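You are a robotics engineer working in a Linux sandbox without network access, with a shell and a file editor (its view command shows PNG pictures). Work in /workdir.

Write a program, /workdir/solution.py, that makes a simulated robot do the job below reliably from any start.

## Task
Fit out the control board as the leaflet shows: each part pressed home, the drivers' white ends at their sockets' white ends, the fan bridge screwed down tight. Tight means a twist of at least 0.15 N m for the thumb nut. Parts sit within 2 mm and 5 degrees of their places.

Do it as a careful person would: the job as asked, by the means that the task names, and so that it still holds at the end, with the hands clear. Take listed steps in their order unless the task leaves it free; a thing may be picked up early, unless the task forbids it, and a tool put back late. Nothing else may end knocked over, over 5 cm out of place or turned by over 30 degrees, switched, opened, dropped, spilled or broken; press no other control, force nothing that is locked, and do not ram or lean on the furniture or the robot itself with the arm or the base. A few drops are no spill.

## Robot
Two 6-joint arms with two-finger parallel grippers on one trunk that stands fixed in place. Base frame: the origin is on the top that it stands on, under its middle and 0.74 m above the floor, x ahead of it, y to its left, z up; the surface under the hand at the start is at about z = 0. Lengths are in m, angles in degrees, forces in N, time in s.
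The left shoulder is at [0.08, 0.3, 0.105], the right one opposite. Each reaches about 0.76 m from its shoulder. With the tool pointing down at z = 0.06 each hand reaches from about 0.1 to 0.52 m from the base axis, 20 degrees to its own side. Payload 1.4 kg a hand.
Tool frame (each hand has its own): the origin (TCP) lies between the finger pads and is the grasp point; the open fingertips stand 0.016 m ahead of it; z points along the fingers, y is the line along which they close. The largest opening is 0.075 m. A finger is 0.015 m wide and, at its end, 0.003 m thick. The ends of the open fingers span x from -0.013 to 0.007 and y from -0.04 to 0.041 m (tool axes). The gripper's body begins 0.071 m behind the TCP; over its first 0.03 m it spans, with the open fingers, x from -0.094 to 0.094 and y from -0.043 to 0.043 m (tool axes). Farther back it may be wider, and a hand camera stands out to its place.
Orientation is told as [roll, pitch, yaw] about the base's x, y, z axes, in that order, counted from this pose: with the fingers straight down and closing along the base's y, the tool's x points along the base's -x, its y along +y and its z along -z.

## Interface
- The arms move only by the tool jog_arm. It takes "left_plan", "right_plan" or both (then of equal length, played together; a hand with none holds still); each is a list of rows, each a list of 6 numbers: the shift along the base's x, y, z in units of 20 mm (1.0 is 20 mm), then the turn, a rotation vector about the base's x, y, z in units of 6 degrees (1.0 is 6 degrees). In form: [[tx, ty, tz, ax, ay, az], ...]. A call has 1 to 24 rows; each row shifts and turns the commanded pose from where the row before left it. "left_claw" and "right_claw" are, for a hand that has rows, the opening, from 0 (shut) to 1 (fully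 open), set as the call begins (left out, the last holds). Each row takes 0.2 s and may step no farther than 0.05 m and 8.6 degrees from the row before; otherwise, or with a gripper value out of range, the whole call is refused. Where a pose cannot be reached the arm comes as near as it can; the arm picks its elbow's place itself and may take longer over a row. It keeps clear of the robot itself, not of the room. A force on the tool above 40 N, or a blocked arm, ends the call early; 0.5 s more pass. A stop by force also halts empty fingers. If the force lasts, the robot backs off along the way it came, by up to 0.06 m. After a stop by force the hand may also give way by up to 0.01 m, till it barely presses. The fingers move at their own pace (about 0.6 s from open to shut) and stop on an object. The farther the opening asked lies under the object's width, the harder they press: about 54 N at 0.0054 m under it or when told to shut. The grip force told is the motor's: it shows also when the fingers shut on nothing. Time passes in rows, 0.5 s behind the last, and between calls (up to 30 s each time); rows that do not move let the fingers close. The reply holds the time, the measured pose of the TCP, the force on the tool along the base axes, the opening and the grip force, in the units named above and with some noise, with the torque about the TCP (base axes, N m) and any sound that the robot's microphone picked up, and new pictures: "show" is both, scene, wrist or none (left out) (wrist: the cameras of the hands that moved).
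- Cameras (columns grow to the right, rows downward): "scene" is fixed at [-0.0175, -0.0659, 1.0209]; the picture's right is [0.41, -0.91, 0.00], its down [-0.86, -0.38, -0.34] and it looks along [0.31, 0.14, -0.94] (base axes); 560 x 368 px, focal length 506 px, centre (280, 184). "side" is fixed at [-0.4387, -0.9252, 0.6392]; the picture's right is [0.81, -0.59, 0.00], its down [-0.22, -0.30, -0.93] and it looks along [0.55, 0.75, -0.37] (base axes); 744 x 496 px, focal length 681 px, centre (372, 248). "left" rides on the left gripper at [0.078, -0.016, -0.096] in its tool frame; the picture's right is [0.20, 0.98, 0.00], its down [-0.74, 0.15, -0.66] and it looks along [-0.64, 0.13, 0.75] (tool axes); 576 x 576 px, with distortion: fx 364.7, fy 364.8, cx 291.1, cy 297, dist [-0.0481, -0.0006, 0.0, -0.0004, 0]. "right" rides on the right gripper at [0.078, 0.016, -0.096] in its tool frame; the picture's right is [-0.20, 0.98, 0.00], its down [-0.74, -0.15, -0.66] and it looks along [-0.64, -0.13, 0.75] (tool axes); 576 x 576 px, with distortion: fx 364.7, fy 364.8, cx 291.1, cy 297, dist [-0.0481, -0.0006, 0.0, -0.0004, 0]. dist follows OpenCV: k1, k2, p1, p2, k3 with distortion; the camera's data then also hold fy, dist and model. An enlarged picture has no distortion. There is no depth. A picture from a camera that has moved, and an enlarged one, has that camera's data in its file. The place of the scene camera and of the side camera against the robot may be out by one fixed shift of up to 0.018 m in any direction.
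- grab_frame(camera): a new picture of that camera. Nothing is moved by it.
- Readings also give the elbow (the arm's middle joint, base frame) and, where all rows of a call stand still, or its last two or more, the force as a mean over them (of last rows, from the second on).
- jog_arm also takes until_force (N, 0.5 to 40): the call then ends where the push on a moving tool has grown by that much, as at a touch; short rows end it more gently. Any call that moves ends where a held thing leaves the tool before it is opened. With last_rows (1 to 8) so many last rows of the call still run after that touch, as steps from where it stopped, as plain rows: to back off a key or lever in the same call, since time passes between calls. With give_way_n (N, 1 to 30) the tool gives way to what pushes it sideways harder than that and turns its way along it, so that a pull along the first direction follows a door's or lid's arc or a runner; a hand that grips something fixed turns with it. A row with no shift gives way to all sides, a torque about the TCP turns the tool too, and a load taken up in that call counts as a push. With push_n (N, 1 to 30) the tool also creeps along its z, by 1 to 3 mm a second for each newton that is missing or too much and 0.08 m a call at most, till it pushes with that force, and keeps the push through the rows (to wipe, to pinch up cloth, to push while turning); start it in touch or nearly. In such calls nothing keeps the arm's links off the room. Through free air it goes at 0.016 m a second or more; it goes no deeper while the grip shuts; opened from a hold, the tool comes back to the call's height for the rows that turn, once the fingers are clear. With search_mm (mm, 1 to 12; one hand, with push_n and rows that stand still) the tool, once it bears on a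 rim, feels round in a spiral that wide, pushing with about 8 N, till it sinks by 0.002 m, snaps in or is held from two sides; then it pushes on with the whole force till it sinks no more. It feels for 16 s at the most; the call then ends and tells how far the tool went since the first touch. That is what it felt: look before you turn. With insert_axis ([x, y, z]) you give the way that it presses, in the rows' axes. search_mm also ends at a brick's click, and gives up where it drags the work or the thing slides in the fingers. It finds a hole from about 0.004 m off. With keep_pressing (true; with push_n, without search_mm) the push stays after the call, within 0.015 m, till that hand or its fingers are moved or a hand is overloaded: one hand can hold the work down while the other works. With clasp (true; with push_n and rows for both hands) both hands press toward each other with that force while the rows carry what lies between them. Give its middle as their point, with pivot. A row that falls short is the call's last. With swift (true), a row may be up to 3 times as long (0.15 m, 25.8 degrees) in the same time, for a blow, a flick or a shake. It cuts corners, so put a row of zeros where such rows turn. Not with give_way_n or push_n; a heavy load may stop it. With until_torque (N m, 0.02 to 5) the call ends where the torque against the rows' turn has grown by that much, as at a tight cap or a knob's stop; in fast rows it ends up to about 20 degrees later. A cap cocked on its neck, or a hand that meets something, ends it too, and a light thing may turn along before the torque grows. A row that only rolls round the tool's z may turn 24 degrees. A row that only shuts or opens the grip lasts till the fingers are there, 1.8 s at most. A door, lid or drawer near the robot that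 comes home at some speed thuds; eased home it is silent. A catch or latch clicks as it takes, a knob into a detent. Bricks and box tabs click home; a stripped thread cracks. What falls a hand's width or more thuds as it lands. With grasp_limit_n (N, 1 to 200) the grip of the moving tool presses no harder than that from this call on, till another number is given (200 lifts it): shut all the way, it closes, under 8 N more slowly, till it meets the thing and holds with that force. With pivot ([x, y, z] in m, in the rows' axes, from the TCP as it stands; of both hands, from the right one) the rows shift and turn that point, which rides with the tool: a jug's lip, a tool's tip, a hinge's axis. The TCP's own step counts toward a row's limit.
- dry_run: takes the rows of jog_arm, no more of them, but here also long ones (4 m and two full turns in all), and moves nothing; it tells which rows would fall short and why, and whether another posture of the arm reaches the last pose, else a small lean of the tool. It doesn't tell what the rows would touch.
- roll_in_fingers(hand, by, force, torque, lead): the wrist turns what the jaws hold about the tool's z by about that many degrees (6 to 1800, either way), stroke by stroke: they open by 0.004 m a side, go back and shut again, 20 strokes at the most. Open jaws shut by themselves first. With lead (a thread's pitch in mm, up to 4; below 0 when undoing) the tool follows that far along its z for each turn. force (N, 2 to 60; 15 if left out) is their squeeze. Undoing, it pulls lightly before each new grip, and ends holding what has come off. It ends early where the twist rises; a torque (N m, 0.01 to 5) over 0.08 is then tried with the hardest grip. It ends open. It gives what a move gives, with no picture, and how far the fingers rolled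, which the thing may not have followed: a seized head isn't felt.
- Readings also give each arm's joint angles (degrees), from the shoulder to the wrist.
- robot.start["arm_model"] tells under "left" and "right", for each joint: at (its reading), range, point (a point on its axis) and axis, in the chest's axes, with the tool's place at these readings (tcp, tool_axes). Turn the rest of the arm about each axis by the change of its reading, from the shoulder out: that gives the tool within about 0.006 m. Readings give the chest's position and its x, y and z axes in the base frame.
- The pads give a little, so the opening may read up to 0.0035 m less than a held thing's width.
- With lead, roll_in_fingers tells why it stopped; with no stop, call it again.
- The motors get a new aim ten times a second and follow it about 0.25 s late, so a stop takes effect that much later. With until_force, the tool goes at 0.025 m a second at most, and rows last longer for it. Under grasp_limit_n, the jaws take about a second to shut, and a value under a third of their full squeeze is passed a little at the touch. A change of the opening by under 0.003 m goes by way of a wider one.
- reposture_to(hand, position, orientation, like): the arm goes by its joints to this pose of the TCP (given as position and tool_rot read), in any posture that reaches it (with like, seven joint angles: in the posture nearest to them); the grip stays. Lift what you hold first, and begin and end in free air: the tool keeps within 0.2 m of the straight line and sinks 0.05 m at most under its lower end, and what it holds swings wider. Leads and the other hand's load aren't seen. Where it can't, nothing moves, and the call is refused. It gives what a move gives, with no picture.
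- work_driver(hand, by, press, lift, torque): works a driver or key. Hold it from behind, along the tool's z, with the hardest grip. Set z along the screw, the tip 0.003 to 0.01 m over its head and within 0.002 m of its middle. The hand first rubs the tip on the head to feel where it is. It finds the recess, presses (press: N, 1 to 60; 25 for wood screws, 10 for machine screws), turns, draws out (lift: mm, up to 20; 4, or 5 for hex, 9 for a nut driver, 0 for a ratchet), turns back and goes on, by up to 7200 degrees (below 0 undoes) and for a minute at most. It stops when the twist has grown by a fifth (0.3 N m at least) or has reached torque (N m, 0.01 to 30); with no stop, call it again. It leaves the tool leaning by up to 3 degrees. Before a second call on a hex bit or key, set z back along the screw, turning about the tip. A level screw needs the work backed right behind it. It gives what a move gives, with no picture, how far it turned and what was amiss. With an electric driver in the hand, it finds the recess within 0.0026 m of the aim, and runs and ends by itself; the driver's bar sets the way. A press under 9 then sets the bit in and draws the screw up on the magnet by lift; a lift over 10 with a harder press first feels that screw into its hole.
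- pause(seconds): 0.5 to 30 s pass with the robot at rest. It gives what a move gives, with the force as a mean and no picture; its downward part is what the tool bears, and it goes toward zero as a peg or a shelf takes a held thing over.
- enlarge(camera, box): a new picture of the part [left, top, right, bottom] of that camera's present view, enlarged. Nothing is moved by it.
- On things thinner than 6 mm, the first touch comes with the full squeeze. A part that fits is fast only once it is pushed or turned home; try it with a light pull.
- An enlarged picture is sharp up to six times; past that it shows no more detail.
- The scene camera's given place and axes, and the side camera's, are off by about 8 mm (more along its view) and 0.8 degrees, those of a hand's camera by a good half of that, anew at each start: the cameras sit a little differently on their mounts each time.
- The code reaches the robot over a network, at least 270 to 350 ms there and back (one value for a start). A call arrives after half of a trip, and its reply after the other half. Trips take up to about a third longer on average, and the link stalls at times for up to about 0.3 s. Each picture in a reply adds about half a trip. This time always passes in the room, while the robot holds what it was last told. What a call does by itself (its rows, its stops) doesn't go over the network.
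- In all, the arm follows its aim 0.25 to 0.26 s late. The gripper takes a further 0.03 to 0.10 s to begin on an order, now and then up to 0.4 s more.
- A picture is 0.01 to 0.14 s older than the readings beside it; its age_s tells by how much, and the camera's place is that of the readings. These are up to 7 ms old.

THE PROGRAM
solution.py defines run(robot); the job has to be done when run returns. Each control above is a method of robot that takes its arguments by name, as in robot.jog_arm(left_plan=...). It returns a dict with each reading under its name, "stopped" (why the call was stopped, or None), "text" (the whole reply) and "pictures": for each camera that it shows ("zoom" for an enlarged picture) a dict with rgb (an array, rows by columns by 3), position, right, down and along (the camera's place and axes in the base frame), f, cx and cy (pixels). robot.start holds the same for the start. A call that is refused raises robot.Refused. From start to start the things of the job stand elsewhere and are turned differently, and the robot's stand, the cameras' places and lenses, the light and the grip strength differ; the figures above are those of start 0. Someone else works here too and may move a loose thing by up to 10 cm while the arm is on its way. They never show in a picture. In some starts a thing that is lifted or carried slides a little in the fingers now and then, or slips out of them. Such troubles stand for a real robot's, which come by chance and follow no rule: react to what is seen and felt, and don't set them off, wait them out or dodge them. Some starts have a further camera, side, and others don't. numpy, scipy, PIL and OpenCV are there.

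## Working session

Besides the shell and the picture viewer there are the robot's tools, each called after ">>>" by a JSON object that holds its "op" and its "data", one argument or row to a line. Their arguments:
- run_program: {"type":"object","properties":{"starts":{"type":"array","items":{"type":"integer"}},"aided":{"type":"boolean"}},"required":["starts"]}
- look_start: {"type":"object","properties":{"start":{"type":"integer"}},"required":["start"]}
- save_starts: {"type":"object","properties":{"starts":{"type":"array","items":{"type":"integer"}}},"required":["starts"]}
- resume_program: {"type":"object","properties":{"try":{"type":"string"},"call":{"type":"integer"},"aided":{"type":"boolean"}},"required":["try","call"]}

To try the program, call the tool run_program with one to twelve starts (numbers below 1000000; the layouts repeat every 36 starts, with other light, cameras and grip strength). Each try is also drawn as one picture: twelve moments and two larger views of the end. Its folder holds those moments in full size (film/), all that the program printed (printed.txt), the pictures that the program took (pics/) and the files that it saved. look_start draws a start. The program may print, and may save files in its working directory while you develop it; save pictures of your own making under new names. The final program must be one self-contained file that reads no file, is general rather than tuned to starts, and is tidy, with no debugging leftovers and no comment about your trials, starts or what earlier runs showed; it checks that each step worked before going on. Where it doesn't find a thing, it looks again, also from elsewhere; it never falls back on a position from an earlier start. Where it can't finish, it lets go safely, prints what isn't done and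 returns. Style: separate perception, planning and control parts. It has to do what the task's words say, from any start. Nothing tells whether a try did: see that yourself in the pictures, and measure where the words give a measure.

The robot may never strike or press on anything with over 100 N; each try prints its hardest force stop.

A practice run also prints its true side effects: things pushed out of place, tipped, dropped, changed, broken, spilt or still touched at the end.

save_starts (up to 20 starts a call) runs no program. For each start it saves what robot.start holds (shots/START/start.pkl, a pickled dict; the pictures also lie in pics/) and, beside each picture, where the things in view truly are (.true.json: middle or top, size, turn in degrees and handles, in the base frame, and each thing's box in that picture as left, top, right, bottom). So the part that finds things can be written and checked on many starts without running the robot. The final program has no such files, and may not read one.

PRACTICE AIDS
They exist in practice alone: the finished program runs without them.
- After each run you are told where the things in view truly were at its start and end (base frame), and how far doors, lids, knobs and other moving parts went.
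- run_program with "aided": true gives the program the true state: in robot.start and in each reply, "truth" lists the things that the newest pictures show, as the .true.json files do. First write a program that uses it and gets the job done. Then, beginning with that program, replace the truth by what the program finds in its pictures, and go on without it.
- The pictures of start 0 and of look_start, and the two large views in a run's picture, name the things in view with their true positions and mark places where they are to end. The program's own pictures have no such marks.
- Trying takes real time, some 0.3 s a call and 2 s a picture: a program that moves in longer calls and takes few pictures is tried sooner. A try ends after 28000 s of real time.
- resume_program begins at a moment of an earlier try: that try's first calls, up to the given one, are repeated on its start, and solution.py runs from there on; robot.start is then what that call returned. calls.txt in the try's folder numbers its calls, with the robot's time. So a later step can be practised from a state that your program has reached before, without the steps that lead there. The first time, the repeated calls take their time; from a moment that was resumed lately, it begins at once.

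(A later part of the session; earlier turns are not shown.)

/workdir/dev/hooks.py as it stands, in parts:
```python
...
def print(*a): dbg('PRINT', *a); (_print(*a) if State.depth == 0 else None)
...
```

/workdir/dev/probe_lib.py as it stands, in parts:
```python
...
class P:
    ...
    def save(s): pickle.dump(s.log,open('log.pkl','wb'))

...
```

>>> {"op": "run_program", "data": {
  "starts": [154,157,167,164]
}}

```text
start 154: the program ran to its end; ended at 2065 s after 924 calls; force stops 0; side effects: none; picture: runs/031_start154/film.png
truly, at the start (base frame, m): fan bridge middle [0.42, 0.246, 0.008], turned -88.0 degrees; stepper driver middle [0.273, 0.237, 0.017], turned -76.0 degrees; stepper driver middle [0.169, 0.086, 0.012], turned 45.0 degrees; stepper driver middle [0.135, 0.201, 0.012], turned 78.0 degrees; stepper driver middle [0.37, 0.18, 0.008], turned 134.0 degrees; terminal plug middle [0.253, 0.023, 0.006], turned 61.0 degrees; terminal plug middle [0.275, -0.083, 0.009], turned 122.0 degrees; blade fuse middle [0.13, -0.197, 0.002], turned 42.0 degrees; blade fuse middle [0.221, 0.055, 0.002], turned 130.0 degrees; plug-in relay middle [0.211, -0.03, 0.017], turned -154.0 degrees; thumb nut middle [0.46, -0.049, 0.011], turned 90.0 degrees; thumb nut middle [0.397, -0.291, 0.011], turned -97.0 degrees; antistatic pad middle [0.307, 0.213, 0.003], turned -94.0 degrees; parts stand middle [0.29, -0.23, 0.008], turned -90.0 degrees; magnifying glass middle [0.57, 0.33, 0.009], turned 176.0 degrees; turntable platter middle [0.408, 0.465, 0.018], turned 20.0 degrees
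truly, at the end (base frame, m): fan bridge middle [0.376, -0.015, 0.054], turned -90.0 degrees; stepper driver middle [0.377, 0.0, 0.029], turned -90.0 degrees; stepper driver middle [0.377, 0.03, 0.029], turned -90.0 degrees; stepper driver middle [0.377, -0.03, 0.029], turned -90.0 degrees; stepper driver middle [0.377, -0.06, 0.029], turned -90.0 degrees; terminal plug middle [0.319, 0.053, 0.029], turned -91.0 degrees; terminal plug middle [0.319, 0.021, 0.029], turned -90.0 degrees; blade fuse middle [0.319, -0.045, 0.029], turned 90.0 degrees; plug-in relay middle [0.319, -0.081, 0.035], turned -89.0 degrees; thumb nut middle [0.377, -0.091, 0.063], turned 141.0 degrees; thumb nut middle [0.377, 0.061, 0.063], turned -42.0 degrees; scrap tray middle [0.275, -0.42, 0.014], turned -90.0 degrees; planet gear middle [0.258, 0.401, 0.007], turned -24.0 degrees; planet gear middle [0.276, 0.476, 0.007], turned -46.0 degrees; new hotend middle [0.268, -0.527, 0.011], turned -96.0 degrees; planet gear middle [0.258, 0.551, 0.007], turned -68.0 degrees
The board is fitted out.

start 157: the program ran to its end; ended at 2020 s after 949 calls; force stops 0; side effects: none; picture: runs/031_start157/film.png
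truly, at the start (base frame, m): fan bridge middle [0.421, 0.26, 0.008], turned -92.0 degrees; stepper driver middle [0.193, 0.232, 0.012], turned 106.0 degrees; stepper driver middle [0.199, 0.156, 0.012], turned 148.0 degrees; stepper driver middle [0.231, 0.304, 0.012], turned 61.0 degrees; stepper driver middle [0.296, 0.131, 0.017], turned 123.0 degrees; terminal plug middle [0.26, 0.064, 0.009], turned 160.0 degrees; terminal plug middle [0.384, -0.141, 0.012], turned 5.0 degrees; blade fuse middle [0.226, -0.018, 0.002], turned 133.0 degrees; blade fuse middle [0.381, -0.228, 0.002], turned 101.0 degrees; plug-in relay middle [0.122, -0.145, 0.017], turned -163.0 degrees; thumb nut middle [0.466, -0.283, 0.011], turned 172.0 degrees; thumb nut middle [0.478, 0.024, 0.011], turned 27.0 degrees; parts stand middle [0.29, -0.23, 0.008], turned -90.0 degrees; magnifying glass middle [0.57, 0.33, 0.009], turned 176.0 degrees; antistatic pad middle [0.298, 0.168, 0.003], turned -90.0 degrees; turntable platter middle [0.408, 0.465, 0.018], turned 20.0 degrees
truly, at the end (base frame, m): fan bridge middle [0.378, -0.015, 0.054], turned 90.0 degrees; stepper driver middle [0.377, 0.0, 0.029], turned -89.0 degrees; stepper driver middle [0.377, 0.03, 0.03], turned -90.0 degrees; stepper driver middle [0.377, -0.03, 0.029], turned -90.0 degrees; stepper driver middle [0.377, -0.06, 0.029], turned -90.0 degrees; terminal plug middle [0.319, 0.053, 0.03], turned -91.0 degrees; terminal plug middle [0.319, 0.021, 0.029], turned -90.0 degrees; blade fuse middle [0.319, -0.012, 0.028], turned 90.0 degrees; blade fuse middle [0.319, -0.045, 0.028], turned 90.0 degrees; plug-in relay middle [0.319, -0.081, 0.035], turned -90.0 degrees; thumb nut middle [0.377, -0.091, 0.063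], turned 55.0 degrees; thumb nut middle [0.377, 0.061, 0.063], turned 62.0 degrees; planet gear middle [0.258, 0.401, 0.007], turned -24.0 degrees; scrap tray middle [0.275, -0.42, 0.014], turned -90.0 degrees; new hotend middle [0.268, -0.527, 0.011], turned -96.0 degrees; turntable platter middle [0.408, 0.465, 0.018], turned 20.0 degrees
The board is fitted out.

start 167: the program ran to its end; ended at 1746 s after 795 calls; force stops 0; side effects: none; picture: runs/031_start167/film.png
truly, at the start (base frame, m): fan bridge middle [0.411, 0.27, 0.008], turned -85.0 degrees; stepper driver middle [0.275, 0.317, 0.012], turned 164.0 degrees; stepper driver middle [0.379, 0.133, 0.012], turned -95.0 degrees; stepper driver middle [0.176, 0.213, 0.017], turned -150.0 degrees; stepper driver middle [0.26, 0.199, 0.017], turned -91.0 degrees; terminal plug middle [0.419, -0.34, 0.006], turned 55.0 degrees; terminal plug middle [0.396, -0.357, 0.012], turned -145.0 degrees; blade fuse middle [0.398, -0.192, 0.002], turned 179.0 degrees; blade fuse middle [0.118, 0.04, 0.002], turned 169.0 degrees; plug-in relay middle [0.44, -0.186, 0.017], turned 120.0 degrees; thumb nut middle [0.27, 0.013, 0.011], turned -40.0 degrees; thumb nut middle [0.187, 0.009, 0.011], turned -129.0 degrees; parts stand middle [0.29, -0.23, 0.008], turned -90.0 degrees; magnifying glass middle [0.57, 0.33, 0.009], turned 176.0 degrees; turntable platter middle [0.408, 0.465, 0.018], turned 20.0 degrees; planet gear middle [0.258, 0.401, 0.007], turned -24.0 degrees
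truly, at the end (base frame, m): fan bridge middle [0.378, -0.016, 0.054], turned 90.0 degrees; stepper driver middle [0.377, -0.03, 0.029], turned -90.0 degrees; stepper driver middle [0.377, 0.03, 0.029], turned -89.0 degrees; stepper driver middle [0.377, 0.0, 0.029], turned -90.0 degrees; stepper driver middle [0.377, -0.06, 0.029], turned -90.0 degrees; terminal plug middle [0.319, 0.053, 0.029], turned -89.0 degrees; terminal plug middle [0.319, 0.021, 0.029], turned -89.0 degrees; blade fuse middle [0.319, -0.012, 0.028], turned 90.0 degrees; blade fuse middle [0.319, -0.045, 0.03], turned 90.0 degrees; plug-in relay middle [0.319, -0.081, 0.035], turned -90.0 degrees; thumb nut middle [0.377, 0.061, 0.063], turned -159.0 degrees; thumb nut middle [0.377, -0.091, 0.063], turned -166.0 degrees; scrap tray middle [0.275, -0.42, 0.014], turned -90.0 degrees; planet gear middle [0.258, 0.401, 0.007], turned -24.0 degrees; planet gear middle [0.276, 0.476, 0.007], turned -46.0 degrees; new hotend middle [0.268, -0.527, 0.011], turned -96.0 degrees
The board is fitted out.

start 164: the program ran to its end; ended at 1887 s after 840 calls; force stops 0; side effects: none; picture: runs/031_start164/film.png
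truly, at the start (base frame, m): fan bridge middle [0.418, 0.196, 0.008], turned 92.0 degrees; stepper driver middle [0.286, 0.22, 0.017], turned 72.0 degrees; stepper driver middle [0.21, 0.205, 0.008], turned 56.0 degrees; stepper driver middle [0.221, 0.056, 0.012], turned 60.0 degrees; stepper driver middle [0.307, 0.111, 0.012], turned 41.0 degrees; terminal plug middle [0.476, -0.044, 0.012], turned 82.0 degrees; terminal plug middle [0.401, -0.308, 0.012], turned 15.0 degrees; blade fuse middle [0.444, -0.121, 0.002], turned -33.0 degrees; blade fuse middle [0.453, 0.005, 0.002], turned 87.0 degrees; plug-in relay middle [0.466, -0.268, 0.017], turned 74.0 degrees; thumb nut middle [0.211, -0.02, 0.011], turned -112.0 degrees; thumb nut middle [0.081, -0.08, 0.011], turned 108.0 degrees; parts stand middle [0.29, -0.23, 0.008], turned -90.0 degrees; antistatic pad middle [0.287, 0.222, 0.003], turned -109.0 degrees; magnifying glass middle [0.57, 0.33, 0.009], turned 176.0 degrees; turntable platter middle [0.408, 0.465, 0.018], turned 20.0 degrees
truly, at the end (base frame, m): fan bridge middle [0.377, -0.015, 0.054], turned -90.0 degrees; stepper driver middle [0.377, 0.0, 0.029], turned -90.0 degrees; stepper driver middle [0.377, -0.03, 0.029], turned -90.0 degrees; stepper driver middle [0.377, 0.03, 0.029], turned -91.0 degrees; stepper driver middle [0.377, -0.06, 0.029], turned -90.0 degrees; terminal plug middle [0.319, 0.053, 0.029], turned -90.0 degrees; terminal plug middle [0.319, 0.021, 0.029], turned -90.0 degrees; blade fuse middle [0.319, -0.012, 0.028], turned 90.0 degrees; blade fuse middle [0.319, -0.045, 0.028], turned 90.0 degrees; plug-in relay middle [0.319, -0.081, 0.035], turned -89.0 degrees; thumb nut middle [0.377, 0.061, 0.063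], turned 162.0 degrees; thumb nut middle [0.377, -0.091, 0.063], turned 37.0 degrees; scrap tray middle [0.275, -0.42, 0.014], turned -90.0 degrees; new hotend middle [0.268, -0.527, 0.011], turned -96.0 degrees; planet gear middle [0.258, 0.551, 0.007], turned -68.0 degrees; turntable platter middle [0.408, 0.465, 0.018], turned 20.0 degrees
The board is fitted out.
```

```bash
cd /workdir; for s in 154 157 167 164; do echo == $s; grep -n "PRINT\|END" runs/031_start$s/debug.txt | cut -c1-130; done; ls runs/031_start154 runs/031_start154/film
```

```text
== 154
222: 331  720   PRINT 15 A fuse: the right arm stopped early: stopped in row 1 (right hand): the held thing left the tool; the com
429: 583 1209   PRINT fan bridge: the fan bridge is not where it was; trying again
468: 627 1303   PRINT left nut: the thumb nut is no longer where it was; trying again
612: 924 2064  PRINT The board is fitted out.
613: 924 2064  END wall 2456 cpu 237
== 157
220: 357  718   PRINT 15 A fuse: the blue fuse did not go home; trying again
595: 949 2020  PRINT The board is fitted out.
596: 949 2020  END wall 2444 cpu 192
== 167
528: 795 1746  PRINT The board is fitted out.
529: 795 1746  END wall 2125 cpu 177
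== 164
532: 840 1887  PRINT The board is fitted out.
533: 840 1887  END wall 2304 cpu 196
runs/031_start154:
calls.txt
debug.txt
film
film.png
log.pkl
pics
printed.txt
solution.py

runs/031_start154/film:
00_0s.png
01_61s.png
02_117s.png
03_202s.png
04_324s.png
05_499s.png
06_694s.png
07_907s.png
08_1123s.png
09_1384s.png
10_1706s.png
11_2065s.png
```

View /workdir/runs/031_start154/film.png

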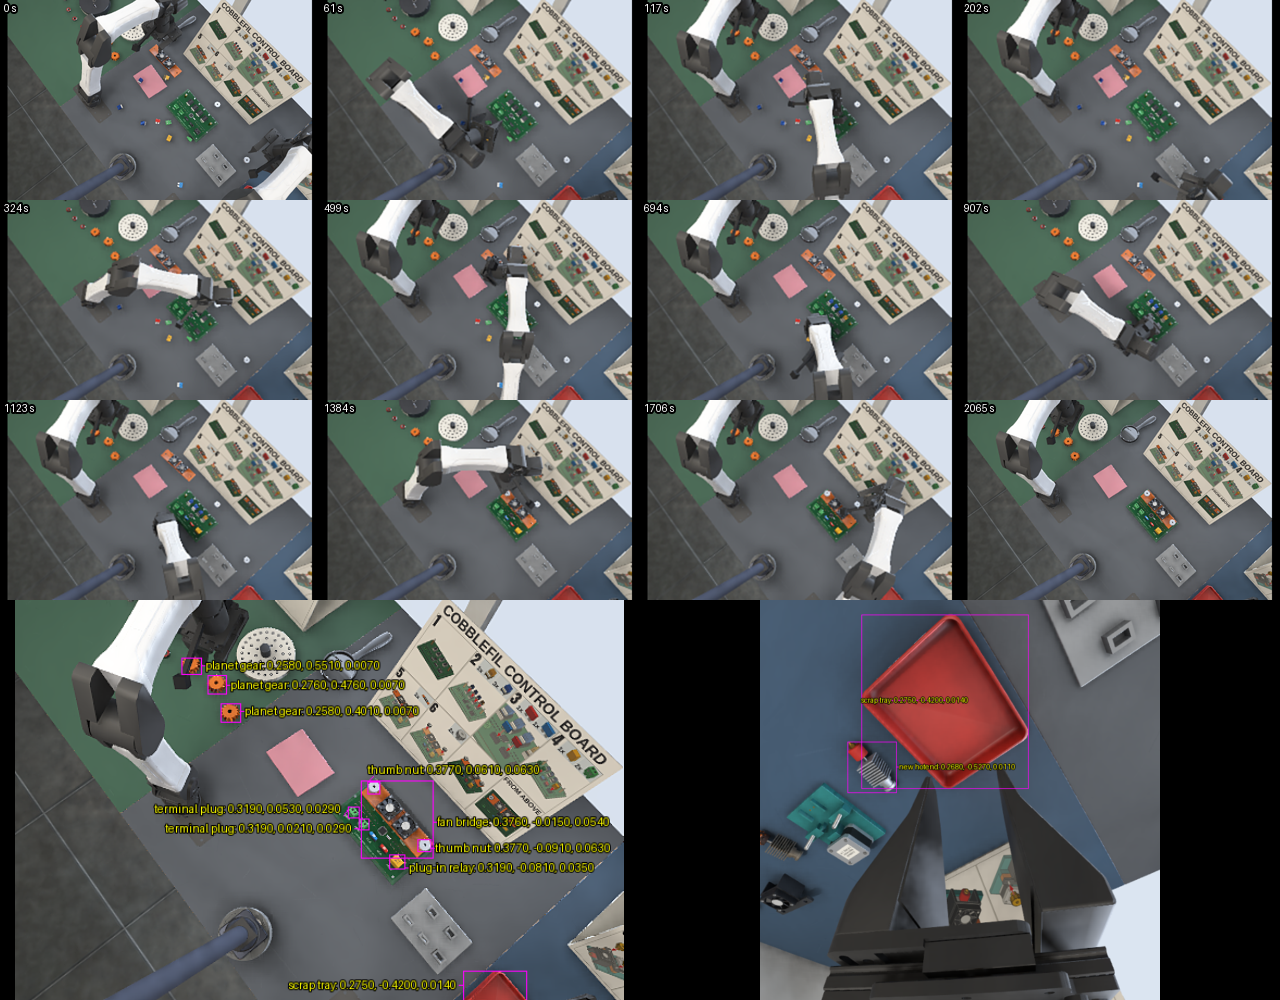

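```bash
cd /workdir; sed -n 205,262p runs/031_start154/debug.txt | cut -c1-170; echo; grep -n "red fuse" runs/031_start167/debug.txt | cut -c1-170; python3 -c "
from PIL import Image
a=Image.open('runs/031_start154/film/11_2065s.png'); print(a.size)
b=Image.open('runs/031_start167/film/'+sorted(__import__('os').listdir('runs/031_start167/film'))[-1])
w,h=a.size
box=(int(w*.52),int(h*.42),int(w*.76),int(h*.76))
im=Image.new('RGB',(1400,650))
im.paste(a.crop(box).resize((700,650),Image.LANCZOS),(0,0)); im.paste(b.crop(box).resize((700,650),Image.LANCZOS),(700,0)); im.save('tmp/v.png')"
```

```text
 314  689       [dry_run] every row is in reach
 315  689       [dry_run] every row is in reach
 316  689       [dry_run] every row is in reach
 317  689       [dry_run] every row is in reach
 318  689       [dry_run] every row is in reach
 319  689       [dry_run] every row is in reach
 319  689     plan blue fuse@[ 125. -198.    2.] up[ 0.  -1.   0.1]  -> RoughMove(13.9 R w22+11 lean 10>10 [ 172. -119.] up[ 0. -1.  0.] org[-0.2  3.2 15.7])  
 319  689    room_for -> (blue fuse@[ 125. -198.    2.] up[ 0.  -1.   0.1] RoughMove(13.9 R w22+11 lean 10>10 [ 172. -119.] up[ 0. -1.  0.] org[-0.2  3.2 15.7]))  
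 319  689    > pick blue fuse@[ 125. -198.    2.] up[ 0.  -1.   0.1] RoughMove(13.9 R w22+11 lean 10>10 [ 172. -119.] up[ 0. -1.  0.] org[-0.2  3.2 15.7])
 321  704      refit #85 [-0.9 -0.6  1.  -1.   1.1 -0.7] sup 0.81
 327  714      lower 13.29 -> None z 16.2 F[ 0.4  0.4 11.6] gap 32.9 
 327  714     reach_round blue fuse@[ 125. -198.    2.] up[ 0.  -1.   0.1] RoughMove(13.9 R w22+11 lean 10>10 [ 172. -119.] up[ 0. -1.  0.] org[-0.2  3.2 15.7]) -> right 
 330  718     measure_load #86 [-2.   3.  -0.8  0.6  0.5 10. ] sup 0.72
 330  718    pick -> right F[ 1.3  1.2 -0.3] gap 17.6 
 330  718    > set_down right [ 172.1 -119.5    2.1]
 331  720       [jog_arm] stopped in row 1 (right hand): the held thing left the tool; the commanded pose is now the measured one
 331  720      SETBACK in jog ([ 51.74  -6.77 132.06  65.48  88.35  16.94] [ 52.76  -5.37 130.66  65.39  88.77  14.43] [ 54.34  -3.22 128.5   65.25  89.42  10.57]) None :
 331  720   PRINT 15 A fuse: the right arm stopped early: stopped in row 1 (right hand): the held thing left the tool; the commanded pose is now the measured one; trying 
 331  720   > recover 
 333  723   > survey [ 122.34 -191.14   34.71] (blue fuse)
 336  727    chart #87 [  44. -204.  230.]
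 337  727    identify #88 blue fuse@[ 165. -189.    2.] up[-0. -1.  0.] ev 136 lead 58 sup 0.85 low -0.5
 337  727   survey -> None missing [] fixtures ['board', 'stand', 'pad'] 
 337  727   > advance blue fuse@[ 165. -189.    2.] up[-0. -1.  0.] [318.6 -15.9  25.6]
 339  732    identify #89 blue fuse@[ 166. -189.    2.] up[-0. -1.  0.] ev 135 lead 59 sup 0.82 low -0.1
 339  732    plan blue fuse@[ 166. -189.    2.] up[ 0.  -1.   0.1]  -> Move(26.4 L w19+11 lean -18>-19 [172. 136.] up[0. 1. 0.] org[ 6.   0.  14.3])  
 339  732    > pick blue fuse@[ 166. -189.    2.] up[ 0.  -1.   0.1] Move(26.4 L w19+11 lean -18>-19 [172. 136.] up[0. 1. 0.] org[ 6.   0.  14.3])
 343  747      refit #90 [ 1.6  1.7  0.2 -0.2  0.4  0.1] sup 0.78
 351  762      lower 13.02 -> None z 15.4 F[-2.8  6.1  1.6] gap 30.6 
 351  762     reach_round blue fuse@[ 166. -189.    2.] up[ 0.  -1.   0.1] Move(26.4 L w19+11 lean -18>-19 [172. 136.] up[0. 1. 0.] org[ 6.   0.  14.3]) -> left err [ 1.3
 354  766     measure_load #91 [ 0.  -1.1  0.8 -0.2  0.  -1.4] sup 0.72
 354  766    pick -> left F[-3.4 11.1 -2.8] gap 17.5 
 354  766    > set_down left [172.5 136.5   2.1]
 356  772     measure_load #92 [ 0.1  0.  -0.   0.3 -1.2  0.3] sup 0.67
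 361  781     lower 14.74 -> None z 16.4 F[-1.5  3.2  7.3] gap 17.5 
 363  784   advance -> False  
 363  784   > advance blue fuse@[176. 137.   2.] up[0.  1.  0.1] [318.6 -15.9  25.6]
 365  786    identify #93 blue fuse@[176. 136.   3.] up[-0.   1.   0.1] ev 157 lead 66 sup 0.79 low 0.5
 365  786    plan blue fuse@[176. 136.   2.] up[0.  1.  0.1]  -> Move(7.8 R w19+11 lean 32>-55 final up[0. 0. 1.] org[-0.9  0.  17.1])  
 365  786    > pick blue fuse@[176. 136.   2.] up[0.  1.  0.1] Move(7.8 R w19+11 lean 32>-55 final up[0. 0. 1.] org[-0.9  0.  17.1])
 368  800      refit #94 [-0.3  1.5  1.5 -0.4  0.7  0.6] sup 0.86
 373  808      lower 12.61 -> None z 15.8 F[-4.2 -6.4  1.9] gap 30.2 
 373  808     reach_round blue fuse@[176. 136.   2.] up[0.  1.  0.1] Move(7.8 R w19+11 lean 32>-55 final up[0. 0. 1.] org[-0.9  0.  17.1]) -> right err [-0.9 -0.6 -1.3 -0
 376  812     measure_load #95 [ 0.2 -0.7  0.6 -1.1 -0.2  0.3] sup 0.89
 376  812    pick -> right F[1.1 1.1 0. ] gap 18.2 
 376  812    > insert right [318.6 -15.9  25.6]
 378  818      measure_load #96 [-0.7 -0.1  1.1  0.3 -0.8 -0.1] sup 0.92
 378  818      board #97 [-0.3 -0.4 -0.7] sup 0.73 n 1688
 381  822      measure_load #98 [-0.2 -0.1  0.3  0.2  0.2  0.1] sup 0.94
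 381  822      board #99 [0.3 0.4 0.1] sup 0.73 n 1498
 383  825      measure_load #100 [-0.2 -0.   0.3  0.3  2.7  0.3] sup 0.91
 383  825      board #101 [-0.1 -0.2 -0.1] sup 0.74 n 1506
 389  834      measure_load #102 [ 0.1  0.  -0.2  0.2 -3.1 -0. ] sup 0.96
 389  834      board #103 [-0.2  0.1  0.2] sup 0.67 n 1067
 389  834     line_up right [318.6 -15.9  25.6] -> None part-seat [-0.1  0.3 10.2 -0.8 -3.1 -0.2] F[ 0.6 -0.7  0.4] gap 18.2 q3 124 
 393  840     lower 37.40 -> None part-seat [-0.1  0.   4.6 -1.4 -2.9 -0.2] F[-1.  -2.7  3.4] gap 18.2 
 394  842     push 10 [318.45 -15.88  30.18] -> False part-seat [-1.3  2.8  1.7 -0.6 -2.4  0.3] F[-0.7 -1.  10.8] gap 18.2 
 395  844     push 16 [317.29 -13.07  27.31] -> False part-seat [-2.1  3.8 -1.1  0.1 -2.2  0.5] F[-2.5 -2.6 17.4] gap 18.2 

10:  55  136   identify #8 red fuse@[120.  42.   2.] up[-0. -1.  0.] ev 154 lead 69 sup 0.89 low 0.2
203: 292  602  > fit 10 A fuse red fuse [320.  -42.2  25.6]
204: 292  602   > advance red fuse@[120.  42.   2.] up[-0. -1.  0.] [320.  -42.2  25.6]
205: 294  606    identify #94 red fuse@[118.  42.   4.] up[-0.  -1.   0.1] ev 159 lead 66 sup 0.89 low 1.5
206: 294  606    plan red fuse@[118.  42.   2.] up[ 0.  -1.   0.1]  -> Move(21.6 R w19+11 lean 2>1 [ 175. -183.] up[0. 1. 0.] org[ 5.2  0.  15.2])  
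207: 294  606    > pick red fuse@[118.  42.   2.] up[ 0.  -1.   0.1] Move(21.6 R w19+11 lean 2>1 [ 175. -183.] up[0. 1. 0.] org[ 5.2  0.  15.2])
210: 304  632     reach_round red fuse@[118.  42.   2.] up[ 0.  -1.   0.1] Move(21.6 R w19+11 lean 2>1 [ 175. -183.] up[0. 1. 0.] org[ 5.2  0.  15.2]) -> right err [-0.7 
217: 315  650   > advance red fuse@[ 174. -181.    2.] up[0.  1.  0.1] [320.  -42.2  25.6]
218: 317  653    identify #98 red fuse@[ 175. -181.    3.] up[0.  1.  0.1] ev 156 lead 62 sup 0.78 low 0.4
219: 317  653    plan red fuse@[ 175. -181.    2.] up[-0.   1.   0.1]  -> Move(7.8 R w19+11 lean 32>-55 final up[0. 0. 1.] org[-0.9  0.  17.1])  
220: 317  653    > pick red fuse@[ 175. -181.    2.] up[-0.   1.   0.1] Move(7.8 R w19+11 lean 32>-55 final up[0. 0. 1.] org[-0.9  0.  17.1])
223: 327  674     reach_round red fuse@[ 175. -181.    2.] up[-0.   1.   0.1] Move(7.8 R w19+11 lean 32>-55 final up[0. 0. 1.] org[-0.9  0.  17.1]) -> right err [-0.6 -1.
244: 357  721    check_seat right red fuse@[319. -42.  32.] up[-0.  0.  1.] [320.  -42.2  25.6] -> [ 0.37  0.2   3.72 -0.58 -1.24 -1.33]  
247: 359  725    check_seat right red fuse@[320. -42.  32.] up[0. 0. 1.] [320.  -42.2  25.6] -> [-0.13  0.32  4.38 -0.12  3.57 -0.1 ]  
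248: 359  725    > press right red fuse@[320. -42.  33.] up[ 0.  -0.1  1. ] [319.2 -42.2  54. ]
256: 368  740    check_seat right red fuse@[320. -42.  33.] up[ 0.  -0.1  1. ] [320.  -42.2  25.6] -> [-0.26 -0.1   1.36 -0.33  0.52 -0.13]  
(640, 400)
```

View /workdir/tmp/v.png

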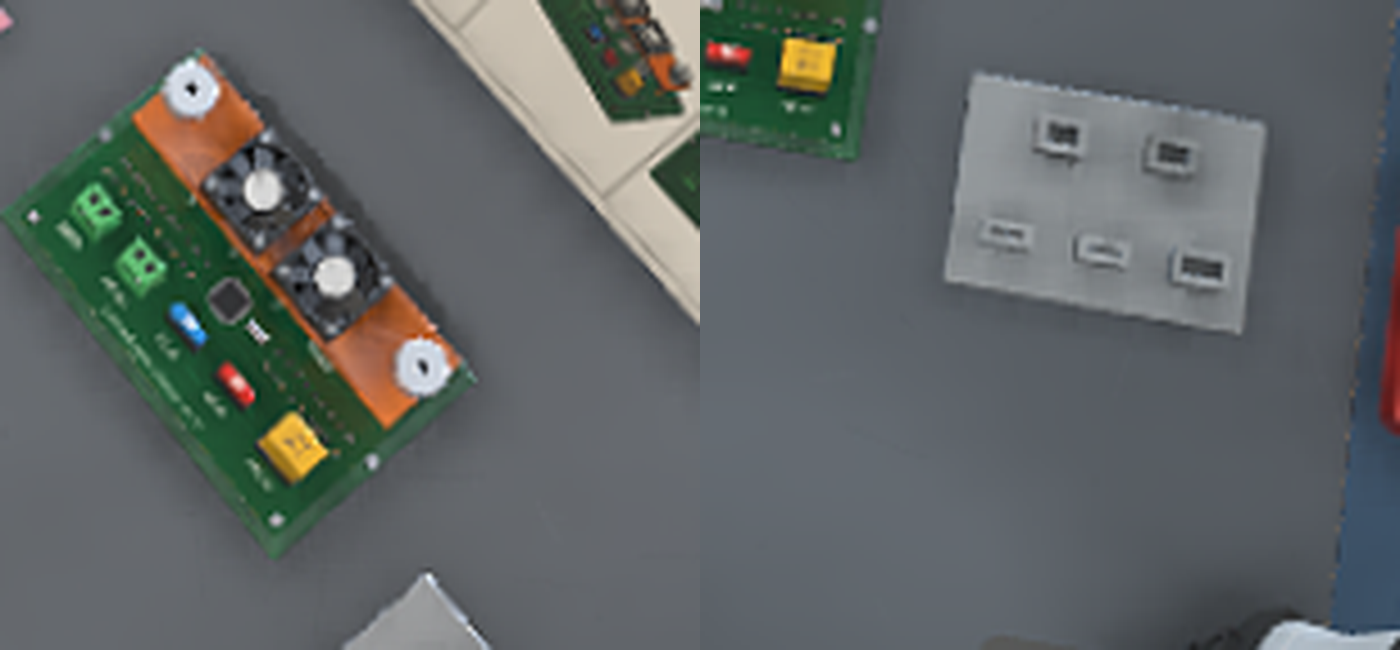

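```bash
cd /workdir; sed -n 232,258p runs/031_start167/debug.txt | cut -c1-190; echo; sed -n 186,232p runs/031_start157/debug.txt | cut -c1-190; sed -n 262,275p runs/031_start154/debug.txt | cut -c1-190
```

```text
 340  695      board #106 [-0.   0.1  0. ] sup 0.76 n 1532
 346  704      measure_load #107 [-0.1  0.   0.2 -0.1  0.5 -0.2] sup 0.74
 346  704      board #108 [-0.8  0.2 -0.5] sup 0.74 n 1544
 348  707      measure_load #109 [-0.  -0.   0.1  0.1  1.1  0.2] sup 0.77
 348  707      board #110 [-0.1  0.1  0. ] sup 0.76 n 1527
 348  707     line_up right [320.  -42.2  25.6] -> None part-seat [ 0.5  0.6 10.3  0.5  0.3 -0. ] F[-0.6  1.8  0.1] gap 18.0 q3 130 
 351  712     lower 38.13 -> None part-seat [-0.1  0.2  5.5 -0.2  0.7  0.1] F[-2.5 -4.   3.6] gap 18.0 
 352  714     push 10 [319.84 -41.95  31.09] -> False part-seat [-1.4  1.3  3.  -0.   0.9  0.4] F[-1.2  0.8  9.3] gap 18.0 
 353  716     push 16 [318.59 -40.88  28.56] -> False part-seat [-2.2  1.5  1.7 -0.2  0.9  0.8] F[-3.4 -1.7 17.9] gap 18.0 
 354  717    insert -> False  
 357  721     board #111 [-0.8  0.2 -0.3] sup 0.72 n 1644
 357  721     seat #112 sup 0.79
 357  721    check_seat right red fuse@[319. -42.  32.] up[-0.  0.  1.] [320.  -42.2  25.6] -> [ 0.37  0.2   3.72 -0.58 -1.24 -1.33]  
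 359  725     board #113 [-0.7  0.5 -0.1] sup 0.79 n 2052
 359  725     seat #114 sup 0.88
 359  725    check_seat right red fuse@[320. -42.  32.] up[0. 0. 1.] [320.  -42.2  25.6] -> [-0.13  0.32  4.38 -0.12  3.57 -0.1 ]  
 359  725    > press right red fuse@[320. -42.  33.] up[ 0.  -0.1  1. ] [319.2 -42.2  54. ]
 363  733     lower 56.86 -> None z 57.1 F[ 0.3 -0.1  2.7] gap 11.0 
 364  734     push 10 [319.99 -42.32  41.06] -> False z 56.4 F[-0.1  0.4  7.2] gap 11.0 
 365  736       [jog_arm] heard: snap
 365  736     push 16 [319.94 -43.14  40.38] -> True z 53.2 F[ 0.8  0.3 12.4] gap 11.0 
 367  740    press -> True  
 368  740     board #115 [ 0.3  0.1 -0.4] sup 0.80 n 2047
 368  740     seat #116 sup 0.89
 368  740    check_seat right red fuse@[320. -42.  33.] up[ 0.  -0.1  1. ] [320.  -42.2  25.6] -> [-0.26 -0.1   1.36 -0.33  0.52 -0.13]  
 368  740   advance -> True  
 368  740  fit -> True  

 299  626      board #89 [0.7 0.3 2.6] sup 0.81 n 1550
 306  636      measure_load #90 [ 0.2 -0.1 -0.4  0.1  0.1  0.1] sup 0.85
 306  636      board #91 [0.3 0.6 0.2] sup 0.81 n 1514
 311  644      measure_load #92 [ 0.  -0.  -0.6 -0.1 -1.4 -0.1] sup 0.84
 311  644      board #93 [ 0.4  0.2 -0. ] sup 0.81 n 1494
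 316  651      measure_load #94 [ 0.2 -0.  -0.2  0.1 -0.1  0. ] sup 0.85
 316  651      board #95 [-0.1 -0.5  0.1] sup 0.81 n 1595
 316  651     line_up left [303.  -16.9  25.6] -> None part-seat [ 0.2 -0.6 10.6 -0.4  0.8  0.3] F[ 0.4  0.1 -0.8] gap 18.0 q3 120 
 317  654     lower 41.71 -> None part-seat [ 0.4  0.2  9.6 -0.1  0.7  0.4] F[-1.9  3.4  3.6] gap 18.0 
 318  655     push 10 [303.41 -16.75  35.22] -> False part-seat [-0.9 -0.7  7.1 -0.7  1.4  0.3] F[-2.2  0.6  9.3] gap 18.0 
 319  655     measure_load #96 [-0.3 -0.1 -0.6  0.4 -2.6 -0. ] sup 0.84
 319  655     board #97 [-0.9 -0.3 -3.2] sup 0.81 n 1612
 321  658      measure_load #98 [ 0.2 -0.1 -0.3  0.2  0.1  0.1] sup 0.84
 321  658      board #99 [0.6 0.7 2.9] sup 0.80 n 1414
 328  670      measure_load #100 [ 0.2 -0.  -0.2  0.2  0.   0.2] sup 0.86
 328  670      board #101 [-0.3 -0.7 -0. ] sup 0.82 n 1771
 334  679      measure_load #102 [ 0.1 -0.1 -0.2  0.3 -0.   0.2] sup 0.86
 334  679      board #103 [ 0.2  0.6 -0.1] sup 0.81 n 1720
 340  688      measure_load #104 [ 0.1 -0.1 -0.2  0.3  0.   0.2] sup 0.87
 340  688      board #105 [-0.5 -0.2  0.1] sup 0.82 n 1753
 344  694      measure_load #106 [ 0.1 -0.1 -0.2  0.3 -0.3  0.1] sup 0.83
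 344  694      board #107 [-0.1 -0.2 -0.3] sup 0.81 n 1719
 344  694     line_up left [303.  -16.9  25.6] -> None part-seat [ 0.4 -0.6 11.9 -0.   0.1  0.6] F[0.1 0.4 0.4] gap 18.0 q3 122 
 348  701     lower 40.58 -> None part-seat [ 1.6  0.2  5.1  1.2 -0.4  0.9] F[0.1 1.7 3.1] gap 18.0 
 349  702     push 10 [304.63 -16.72  30.69] -> False part-seat [ 0.6 -1.6  2.6 -0.1  0.3  0.9] F[-0.4 -0.6  8.6] gap 18.0 
 350  704     push 16 [303.63 -18.54  28.15] -> False part-seat [ 0.7 -3.3  1.1 -1.9  0.3  1.2] F[-0.7  1.1 14.9] gap 18.0 
 351  706    insert -> False  
 354  709     board #108 [ 0.  -0.3  0.3] sup 0.76 n 1625
 354  709     seat #109 sup 0.61
 354  709    check_seat left blue fuse@[306. -19.  34.] up[0. 0. 1.] [303.  -16.9  25.6] -> [ 0.73  0.99  0.93 -3.5   8.53 -1.35]  
 357  718     board #110 [-0.9 -1.   0. ] sup 0.78 n 2057
 357  718     seat #111 sup 0.36
 357  718    check_seat left blue fuse@[304. -16.  29.] up[ 0.1 -0.1  1. ] [303.  -16.9  25.6] -> None  
 357  718   SETBACK in advance blue fuse@[209. -22.   2.] up[0.  1.  0.1] [303.  -16.9  25.6] : the blue fuse did not go home
 357  718   PRINT 15 A fuse: the blue fuse did not go home; trying again
 357  718   > recover 
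 359  723   > advance blue fuse@[304. -16.  29.] up[ 0.1 -0.1  1. ] [303.  -16.9  25.6]
 361  726    board #112 [ 0.7  0.5 -0.3] sup 0.84 n 2658
 362  726    identify #113 blue fuse@[316. -21.  19.] up[0.  1.  0.2] ev 132 lead 47 sup 0.88 low 16.2
 364  732    board #114 [-0.7 -0.7 -0.1] sup 0.81 n 2347
 365  732    identify #115 blue fuse@[316. -21.  19.] up[0.  1.  0.2] ev 265 lead 133 sup 0.82 low 16.2
 365  732    plan blue fuse@[316. -21.  18.] up[0.  1.  0.2]  -> Move(22.4 R w19+11 lean -5>1 [ 174. -123.] up[0. 1. 0.] org[ 5.2  0.  15.2])  (cpu 4)
 365  732    > pick blue fuse@[316. -21.  18.] up[0.  1.  0.2] Move(22.4 R w19+11 lean -5>1 [ 174. -123.] up[0. 1. 0.] org[ 5.2  0.  15.2])
 368  749      board #116 [ 0.1 -0.1 -0.3] sup 0.84 n 2564
 369  749      refit #117 [-0.6 -0.5  0.4 -0.3  1.4  0.3] sup 0.86
 376  761      lower 28.78 -> None z 29.8 F[-2.5 -3.1  1.4] gap 29.7 
 376  761     reach_round blue fuse@[316. -21.  18.] up[0.  1.  0.2] Move(22.4 R w19+11 lean -5>1 [ 174. -123.] up[0. 1. 0.] org[ 5.2  0.  15.2]) -> right err [-1.3 -0.9 -3.5 -0.3  0.6  0. ]
 395  844     push 16 [317.29 -13.07  27.31] -> False part-seat [-2.1  3.8 -1.1  0.1 -2.2  0.5] F[-2.5 -2.6 17.4] gap 18.2 
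 396  845    insert -> False  
 399  849     board #104 [-0.4  0.4 -0.3] sup 0.74 n 1623
 399  849     seat #105 sup 0.82
 399  849    check_seat right blue fuse@[318. -15.  31.] up[-0.  -0.1  1. ] [318.6 -15.9  25.6] -> [ 0.19  0.5   2.55 -0.61 -0.2   0.84]  
 401  853     board #106 [-0.9  0.6 -0. ] sup 0.82 n 2096
 401  853     seat #107 sup 0.89
 401  853    check_seat right blue fuse@[319. -15.  31.] up[0. 0. 1.] [318.6 -15.9  25.6] -> [-0.29  0.3   2.75 -1.46  0.44 -0.63]  
 401  853    > press right blue fuse@[318. -16.  31.] up[ 0. -0.  1.] [317.8 -15.9  54. ]
 406  862     lower 55.24 -> None z 55.7 F[-2.1 -2.7  1.8] gap 11.2 
 407  863     push 10 [318.19 -15.1   39.71] -> False z 54.7 F[2.3 2.4 9.9] gap 11.2 
 408  865       [jog_arm] heard: snap
 408  865     push 16 [318.05 -15.4   38.74] -> True z 51.5 F[ 1.2  0.9 13.7] gap 11.2 
 410  868    press -> True  
```

```bash
cd /workdir; for d in runs/02[5-9]_* runs/03[01]_*; do [ -f $d/debug.txt ] && grep -A12 "> press" $d/debug.txt | grep " press \|check_seat" | grep -v "> press" | sed "s#^#$(basename $d) #" | sed -E 's/@\[[^]]*\] up\[[^]]*\]//' | cut -c1-150; done | head -150
```

```text
025_start140  327  689    press -> True  
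025_start140  328  689    check_seat right blue fuse [315.8 -12.3  25.6] -> [-0.18  0.22  0.29 -0.52 -1.32 -0.2 ]  
025_start140  399  827    press -> True  
025_start140  400  827    check_seat right red fuse [315.5 -45.3  25.6] -> [-0.15  0.11  0.22 -0.6  -1.19 -0.26]  
025_start41 1045 2398    press -> True  
025_start41 1046 2398    check_seat right blue driver [377.6 -37.8  24.1] -> [-0.06  0.02 -0.33  0.18 -0.49 -0.97]  
025_start65  410  811    press -> True  
025_start65  411  811    check_seat right blue fuse [318.1 -16.8  25.6] -> [-0.16  0.24  0.05 -0.15  0.8  -0.1 ]  
025_start65  530 1039    press -> True  
025_start65  531 1039    check_seat right red fuse [317.2 -49.8  25.6] -> [-0.22  0.17  0.22 -0.31  0.64 -0.27]  
025_start67  347  749    press -> True  
025_start67  348  749    check_seat left blue fuse [309.7 -10.5  25.6] -> [-0.33  0.18  0.54  0.62  0.48  0.14]  
025_start67  426  913    press -> False  
025_start67  427  913    check_seat left red fuse [309.5 -43.5  25.6] -> [-0.34 -0.4   0.44  0.59  0.61  0.32]  
028_start113  171  386    press -> True  
028_start113  172  386    check_seat left blue driver [375.3  -1.4  24.1] -> [ 0.03 -0.05 -0.02 -0.38 -0.52  0.3 ]  
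028_start113  627 1247    press -> True  
028_start113  628 1247    check_seat left blue fuse [317.2 -13.3  25.6] -> [-0.34  0.11  0.4   0.21  0.79  0.11]  
028_start113  691 1362    press -> True  
028_start113  692 1362    check_seat left red fuse [317.2 -46.3  25.6] -> [ 0.04 -0.07 -0.22  1.16 -1.03  0.39]  
028_start90  315  640    press -> True  
028_start90  316  640    check_seat left blue fuse [332.7 -10.8  25.6] -> [-0.38 -0.28  0.37  0.08  1.03 -0.04]  
028_start90  389  773    press -> True  
028_start90  390  773    check_seat right red fuse [332.9 -43.8  25.6] -> [-0.36  0.1   0.6  -0.33  0.68 -0.3 ]  
028_start96  326  722    press -> True  
028_start96  327  722    check_seat right blue fuse [313.7 -15.   25.6] -> [-0.19  0.24  0.22 -0.26  0.75 -0.11]  
028_start99  236  528    press -> False  
028_start99  237  528    check_seat left blue driver [372.2 -25.4  24.1] -> [ 0.18 -0.   -0.27  0.5  -0.35  0.23]  
028_start99  609 1255    press -> True  
028_start99  610 1255    check_seat right blue fuse [313.9  -8.3  25.6] -> [-0.22 -0.03  0.24  0.19 -0.96  0.1 ]  
028_start99  684 1394    press -> True  
028_start99  685 1394    check_seat right red fuse [314.4 -41.3  25.6] -> [-0.35  0.29  1.75 -0.21  0.22 -0.08]  
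028_start99  695 1413    press -> False  
028_start99  696 1413    check_seat right red fuse [314.4 -41.3  25.6] -> [-0.16  0.13  0.13  0.27 -0.8   0.06]  
030_start116  319  667    press -> True  
030_start116  320  667    check_seat right blue fuse [310.6 -13.9  25.6] -> [-0.18  0.12  0.2  -0.39 -1.04 -0.2 ]  
030_start116  367  746    press -> True  
030_start116  368  746    check_seat right red fuse [310.2 -46.9  25.6] -> [-0.32  0.09  0.44 -0.37  0.88 -0.22]  
030_start120  315  644    press -> True  
030_start120  316  644    check_seat right blue fuse [320.6 -14.9  25.6] -> [-0.    0.15 -0.05  0.21 -1.35 -0.06]  
030_start120  388  775    press -> True  
030_start120  389  775    check_seat left red fuse [320.5 -47.9  25.6] -> [-0.22 -0.11  0.31  0.95  0.45  0.49]  
030_start123  282  597    press -> True  
030_start123  283  597    check_seat left blue fuse [316.9  -6.7  25.6] -> [-0.37 -0.18  0.52  0.34  0.83  0.13]  
030_start123  360  741    press -> True  
030_start123  361  741    check_seat left red fuse [317.5 -39.7  25.6] -> [-0.41 -0.18  0.63  0.41  0.95  0.22]  
030_start136  319  669    press -> True  
030_start136  320  669    check_seat left blue fuse [313.8 -16.2  25.6] -> [-0.02 -0.19 -0.06  0.09 -1.17 -0.14]  
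030_start136  405  844    press -> True  
030_start136  406  844    check_seat right red fuse [313.8 -49.2  25.6] -> [-0.32  0.1   0.48 -0.31 -0.68 -0.28]  
031_start154  410  868    press -> True  
031_start154  411  868    check_seat right blue fuse [318.6 -15.9  25.6] -> [-0.31  0.3   0.48 -0.45  0.68 -0.2 ]  
031_start154  448  944    press -> True  
031_start154  449  944    check_seat right red fuse [317.8 -48.9  25.6] -> [-0.41 -0.28  0.7  -0.64 -1.54 -0.36]  
031_start157  429  855    press -> True  
031_start157  430  855    check_seat right blue fuse [303.  -16.9  25.6] -> [-0.41  0.16  0.62 -0.41  0.69 -0.14]  
031_start157  497  977    press -> True  
031_start157  498  977    check_seat right red fuse [302.7 -49.9  25.6] -> [-0.37  0.14  0.56 -0.44  0.79 -0.24]  
031_start164  334  724    press -> True  
031_start164  335  724    check_seat left blue fuse [320.7 -10.2  25.6] -> [ 0.06 -0.03 -0.29  0.77 -0.95  0.35]  
031_start164  406  852    press -> True  
031_start164  407  852    check_seat left red fuse [320.9 -43.2  25.6] -> [-0.03  0.   -0.12  0.6  -0.81  0.31]  
031_start167  291  602    press -> True  
031_start167  292  602    check_seat left blue fuse [319.8  -9.2  25.6] -> [-0.16 -0.09  0.23  0.3   0.57  0.06]  
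031_start167  367  740    press -> True  
031_start167  368  740    check_seat right red fuse [320.  -42.2  25.6] -> [-0.26 -0.1   1.36 -0.33  0.52 -0.13]  
```

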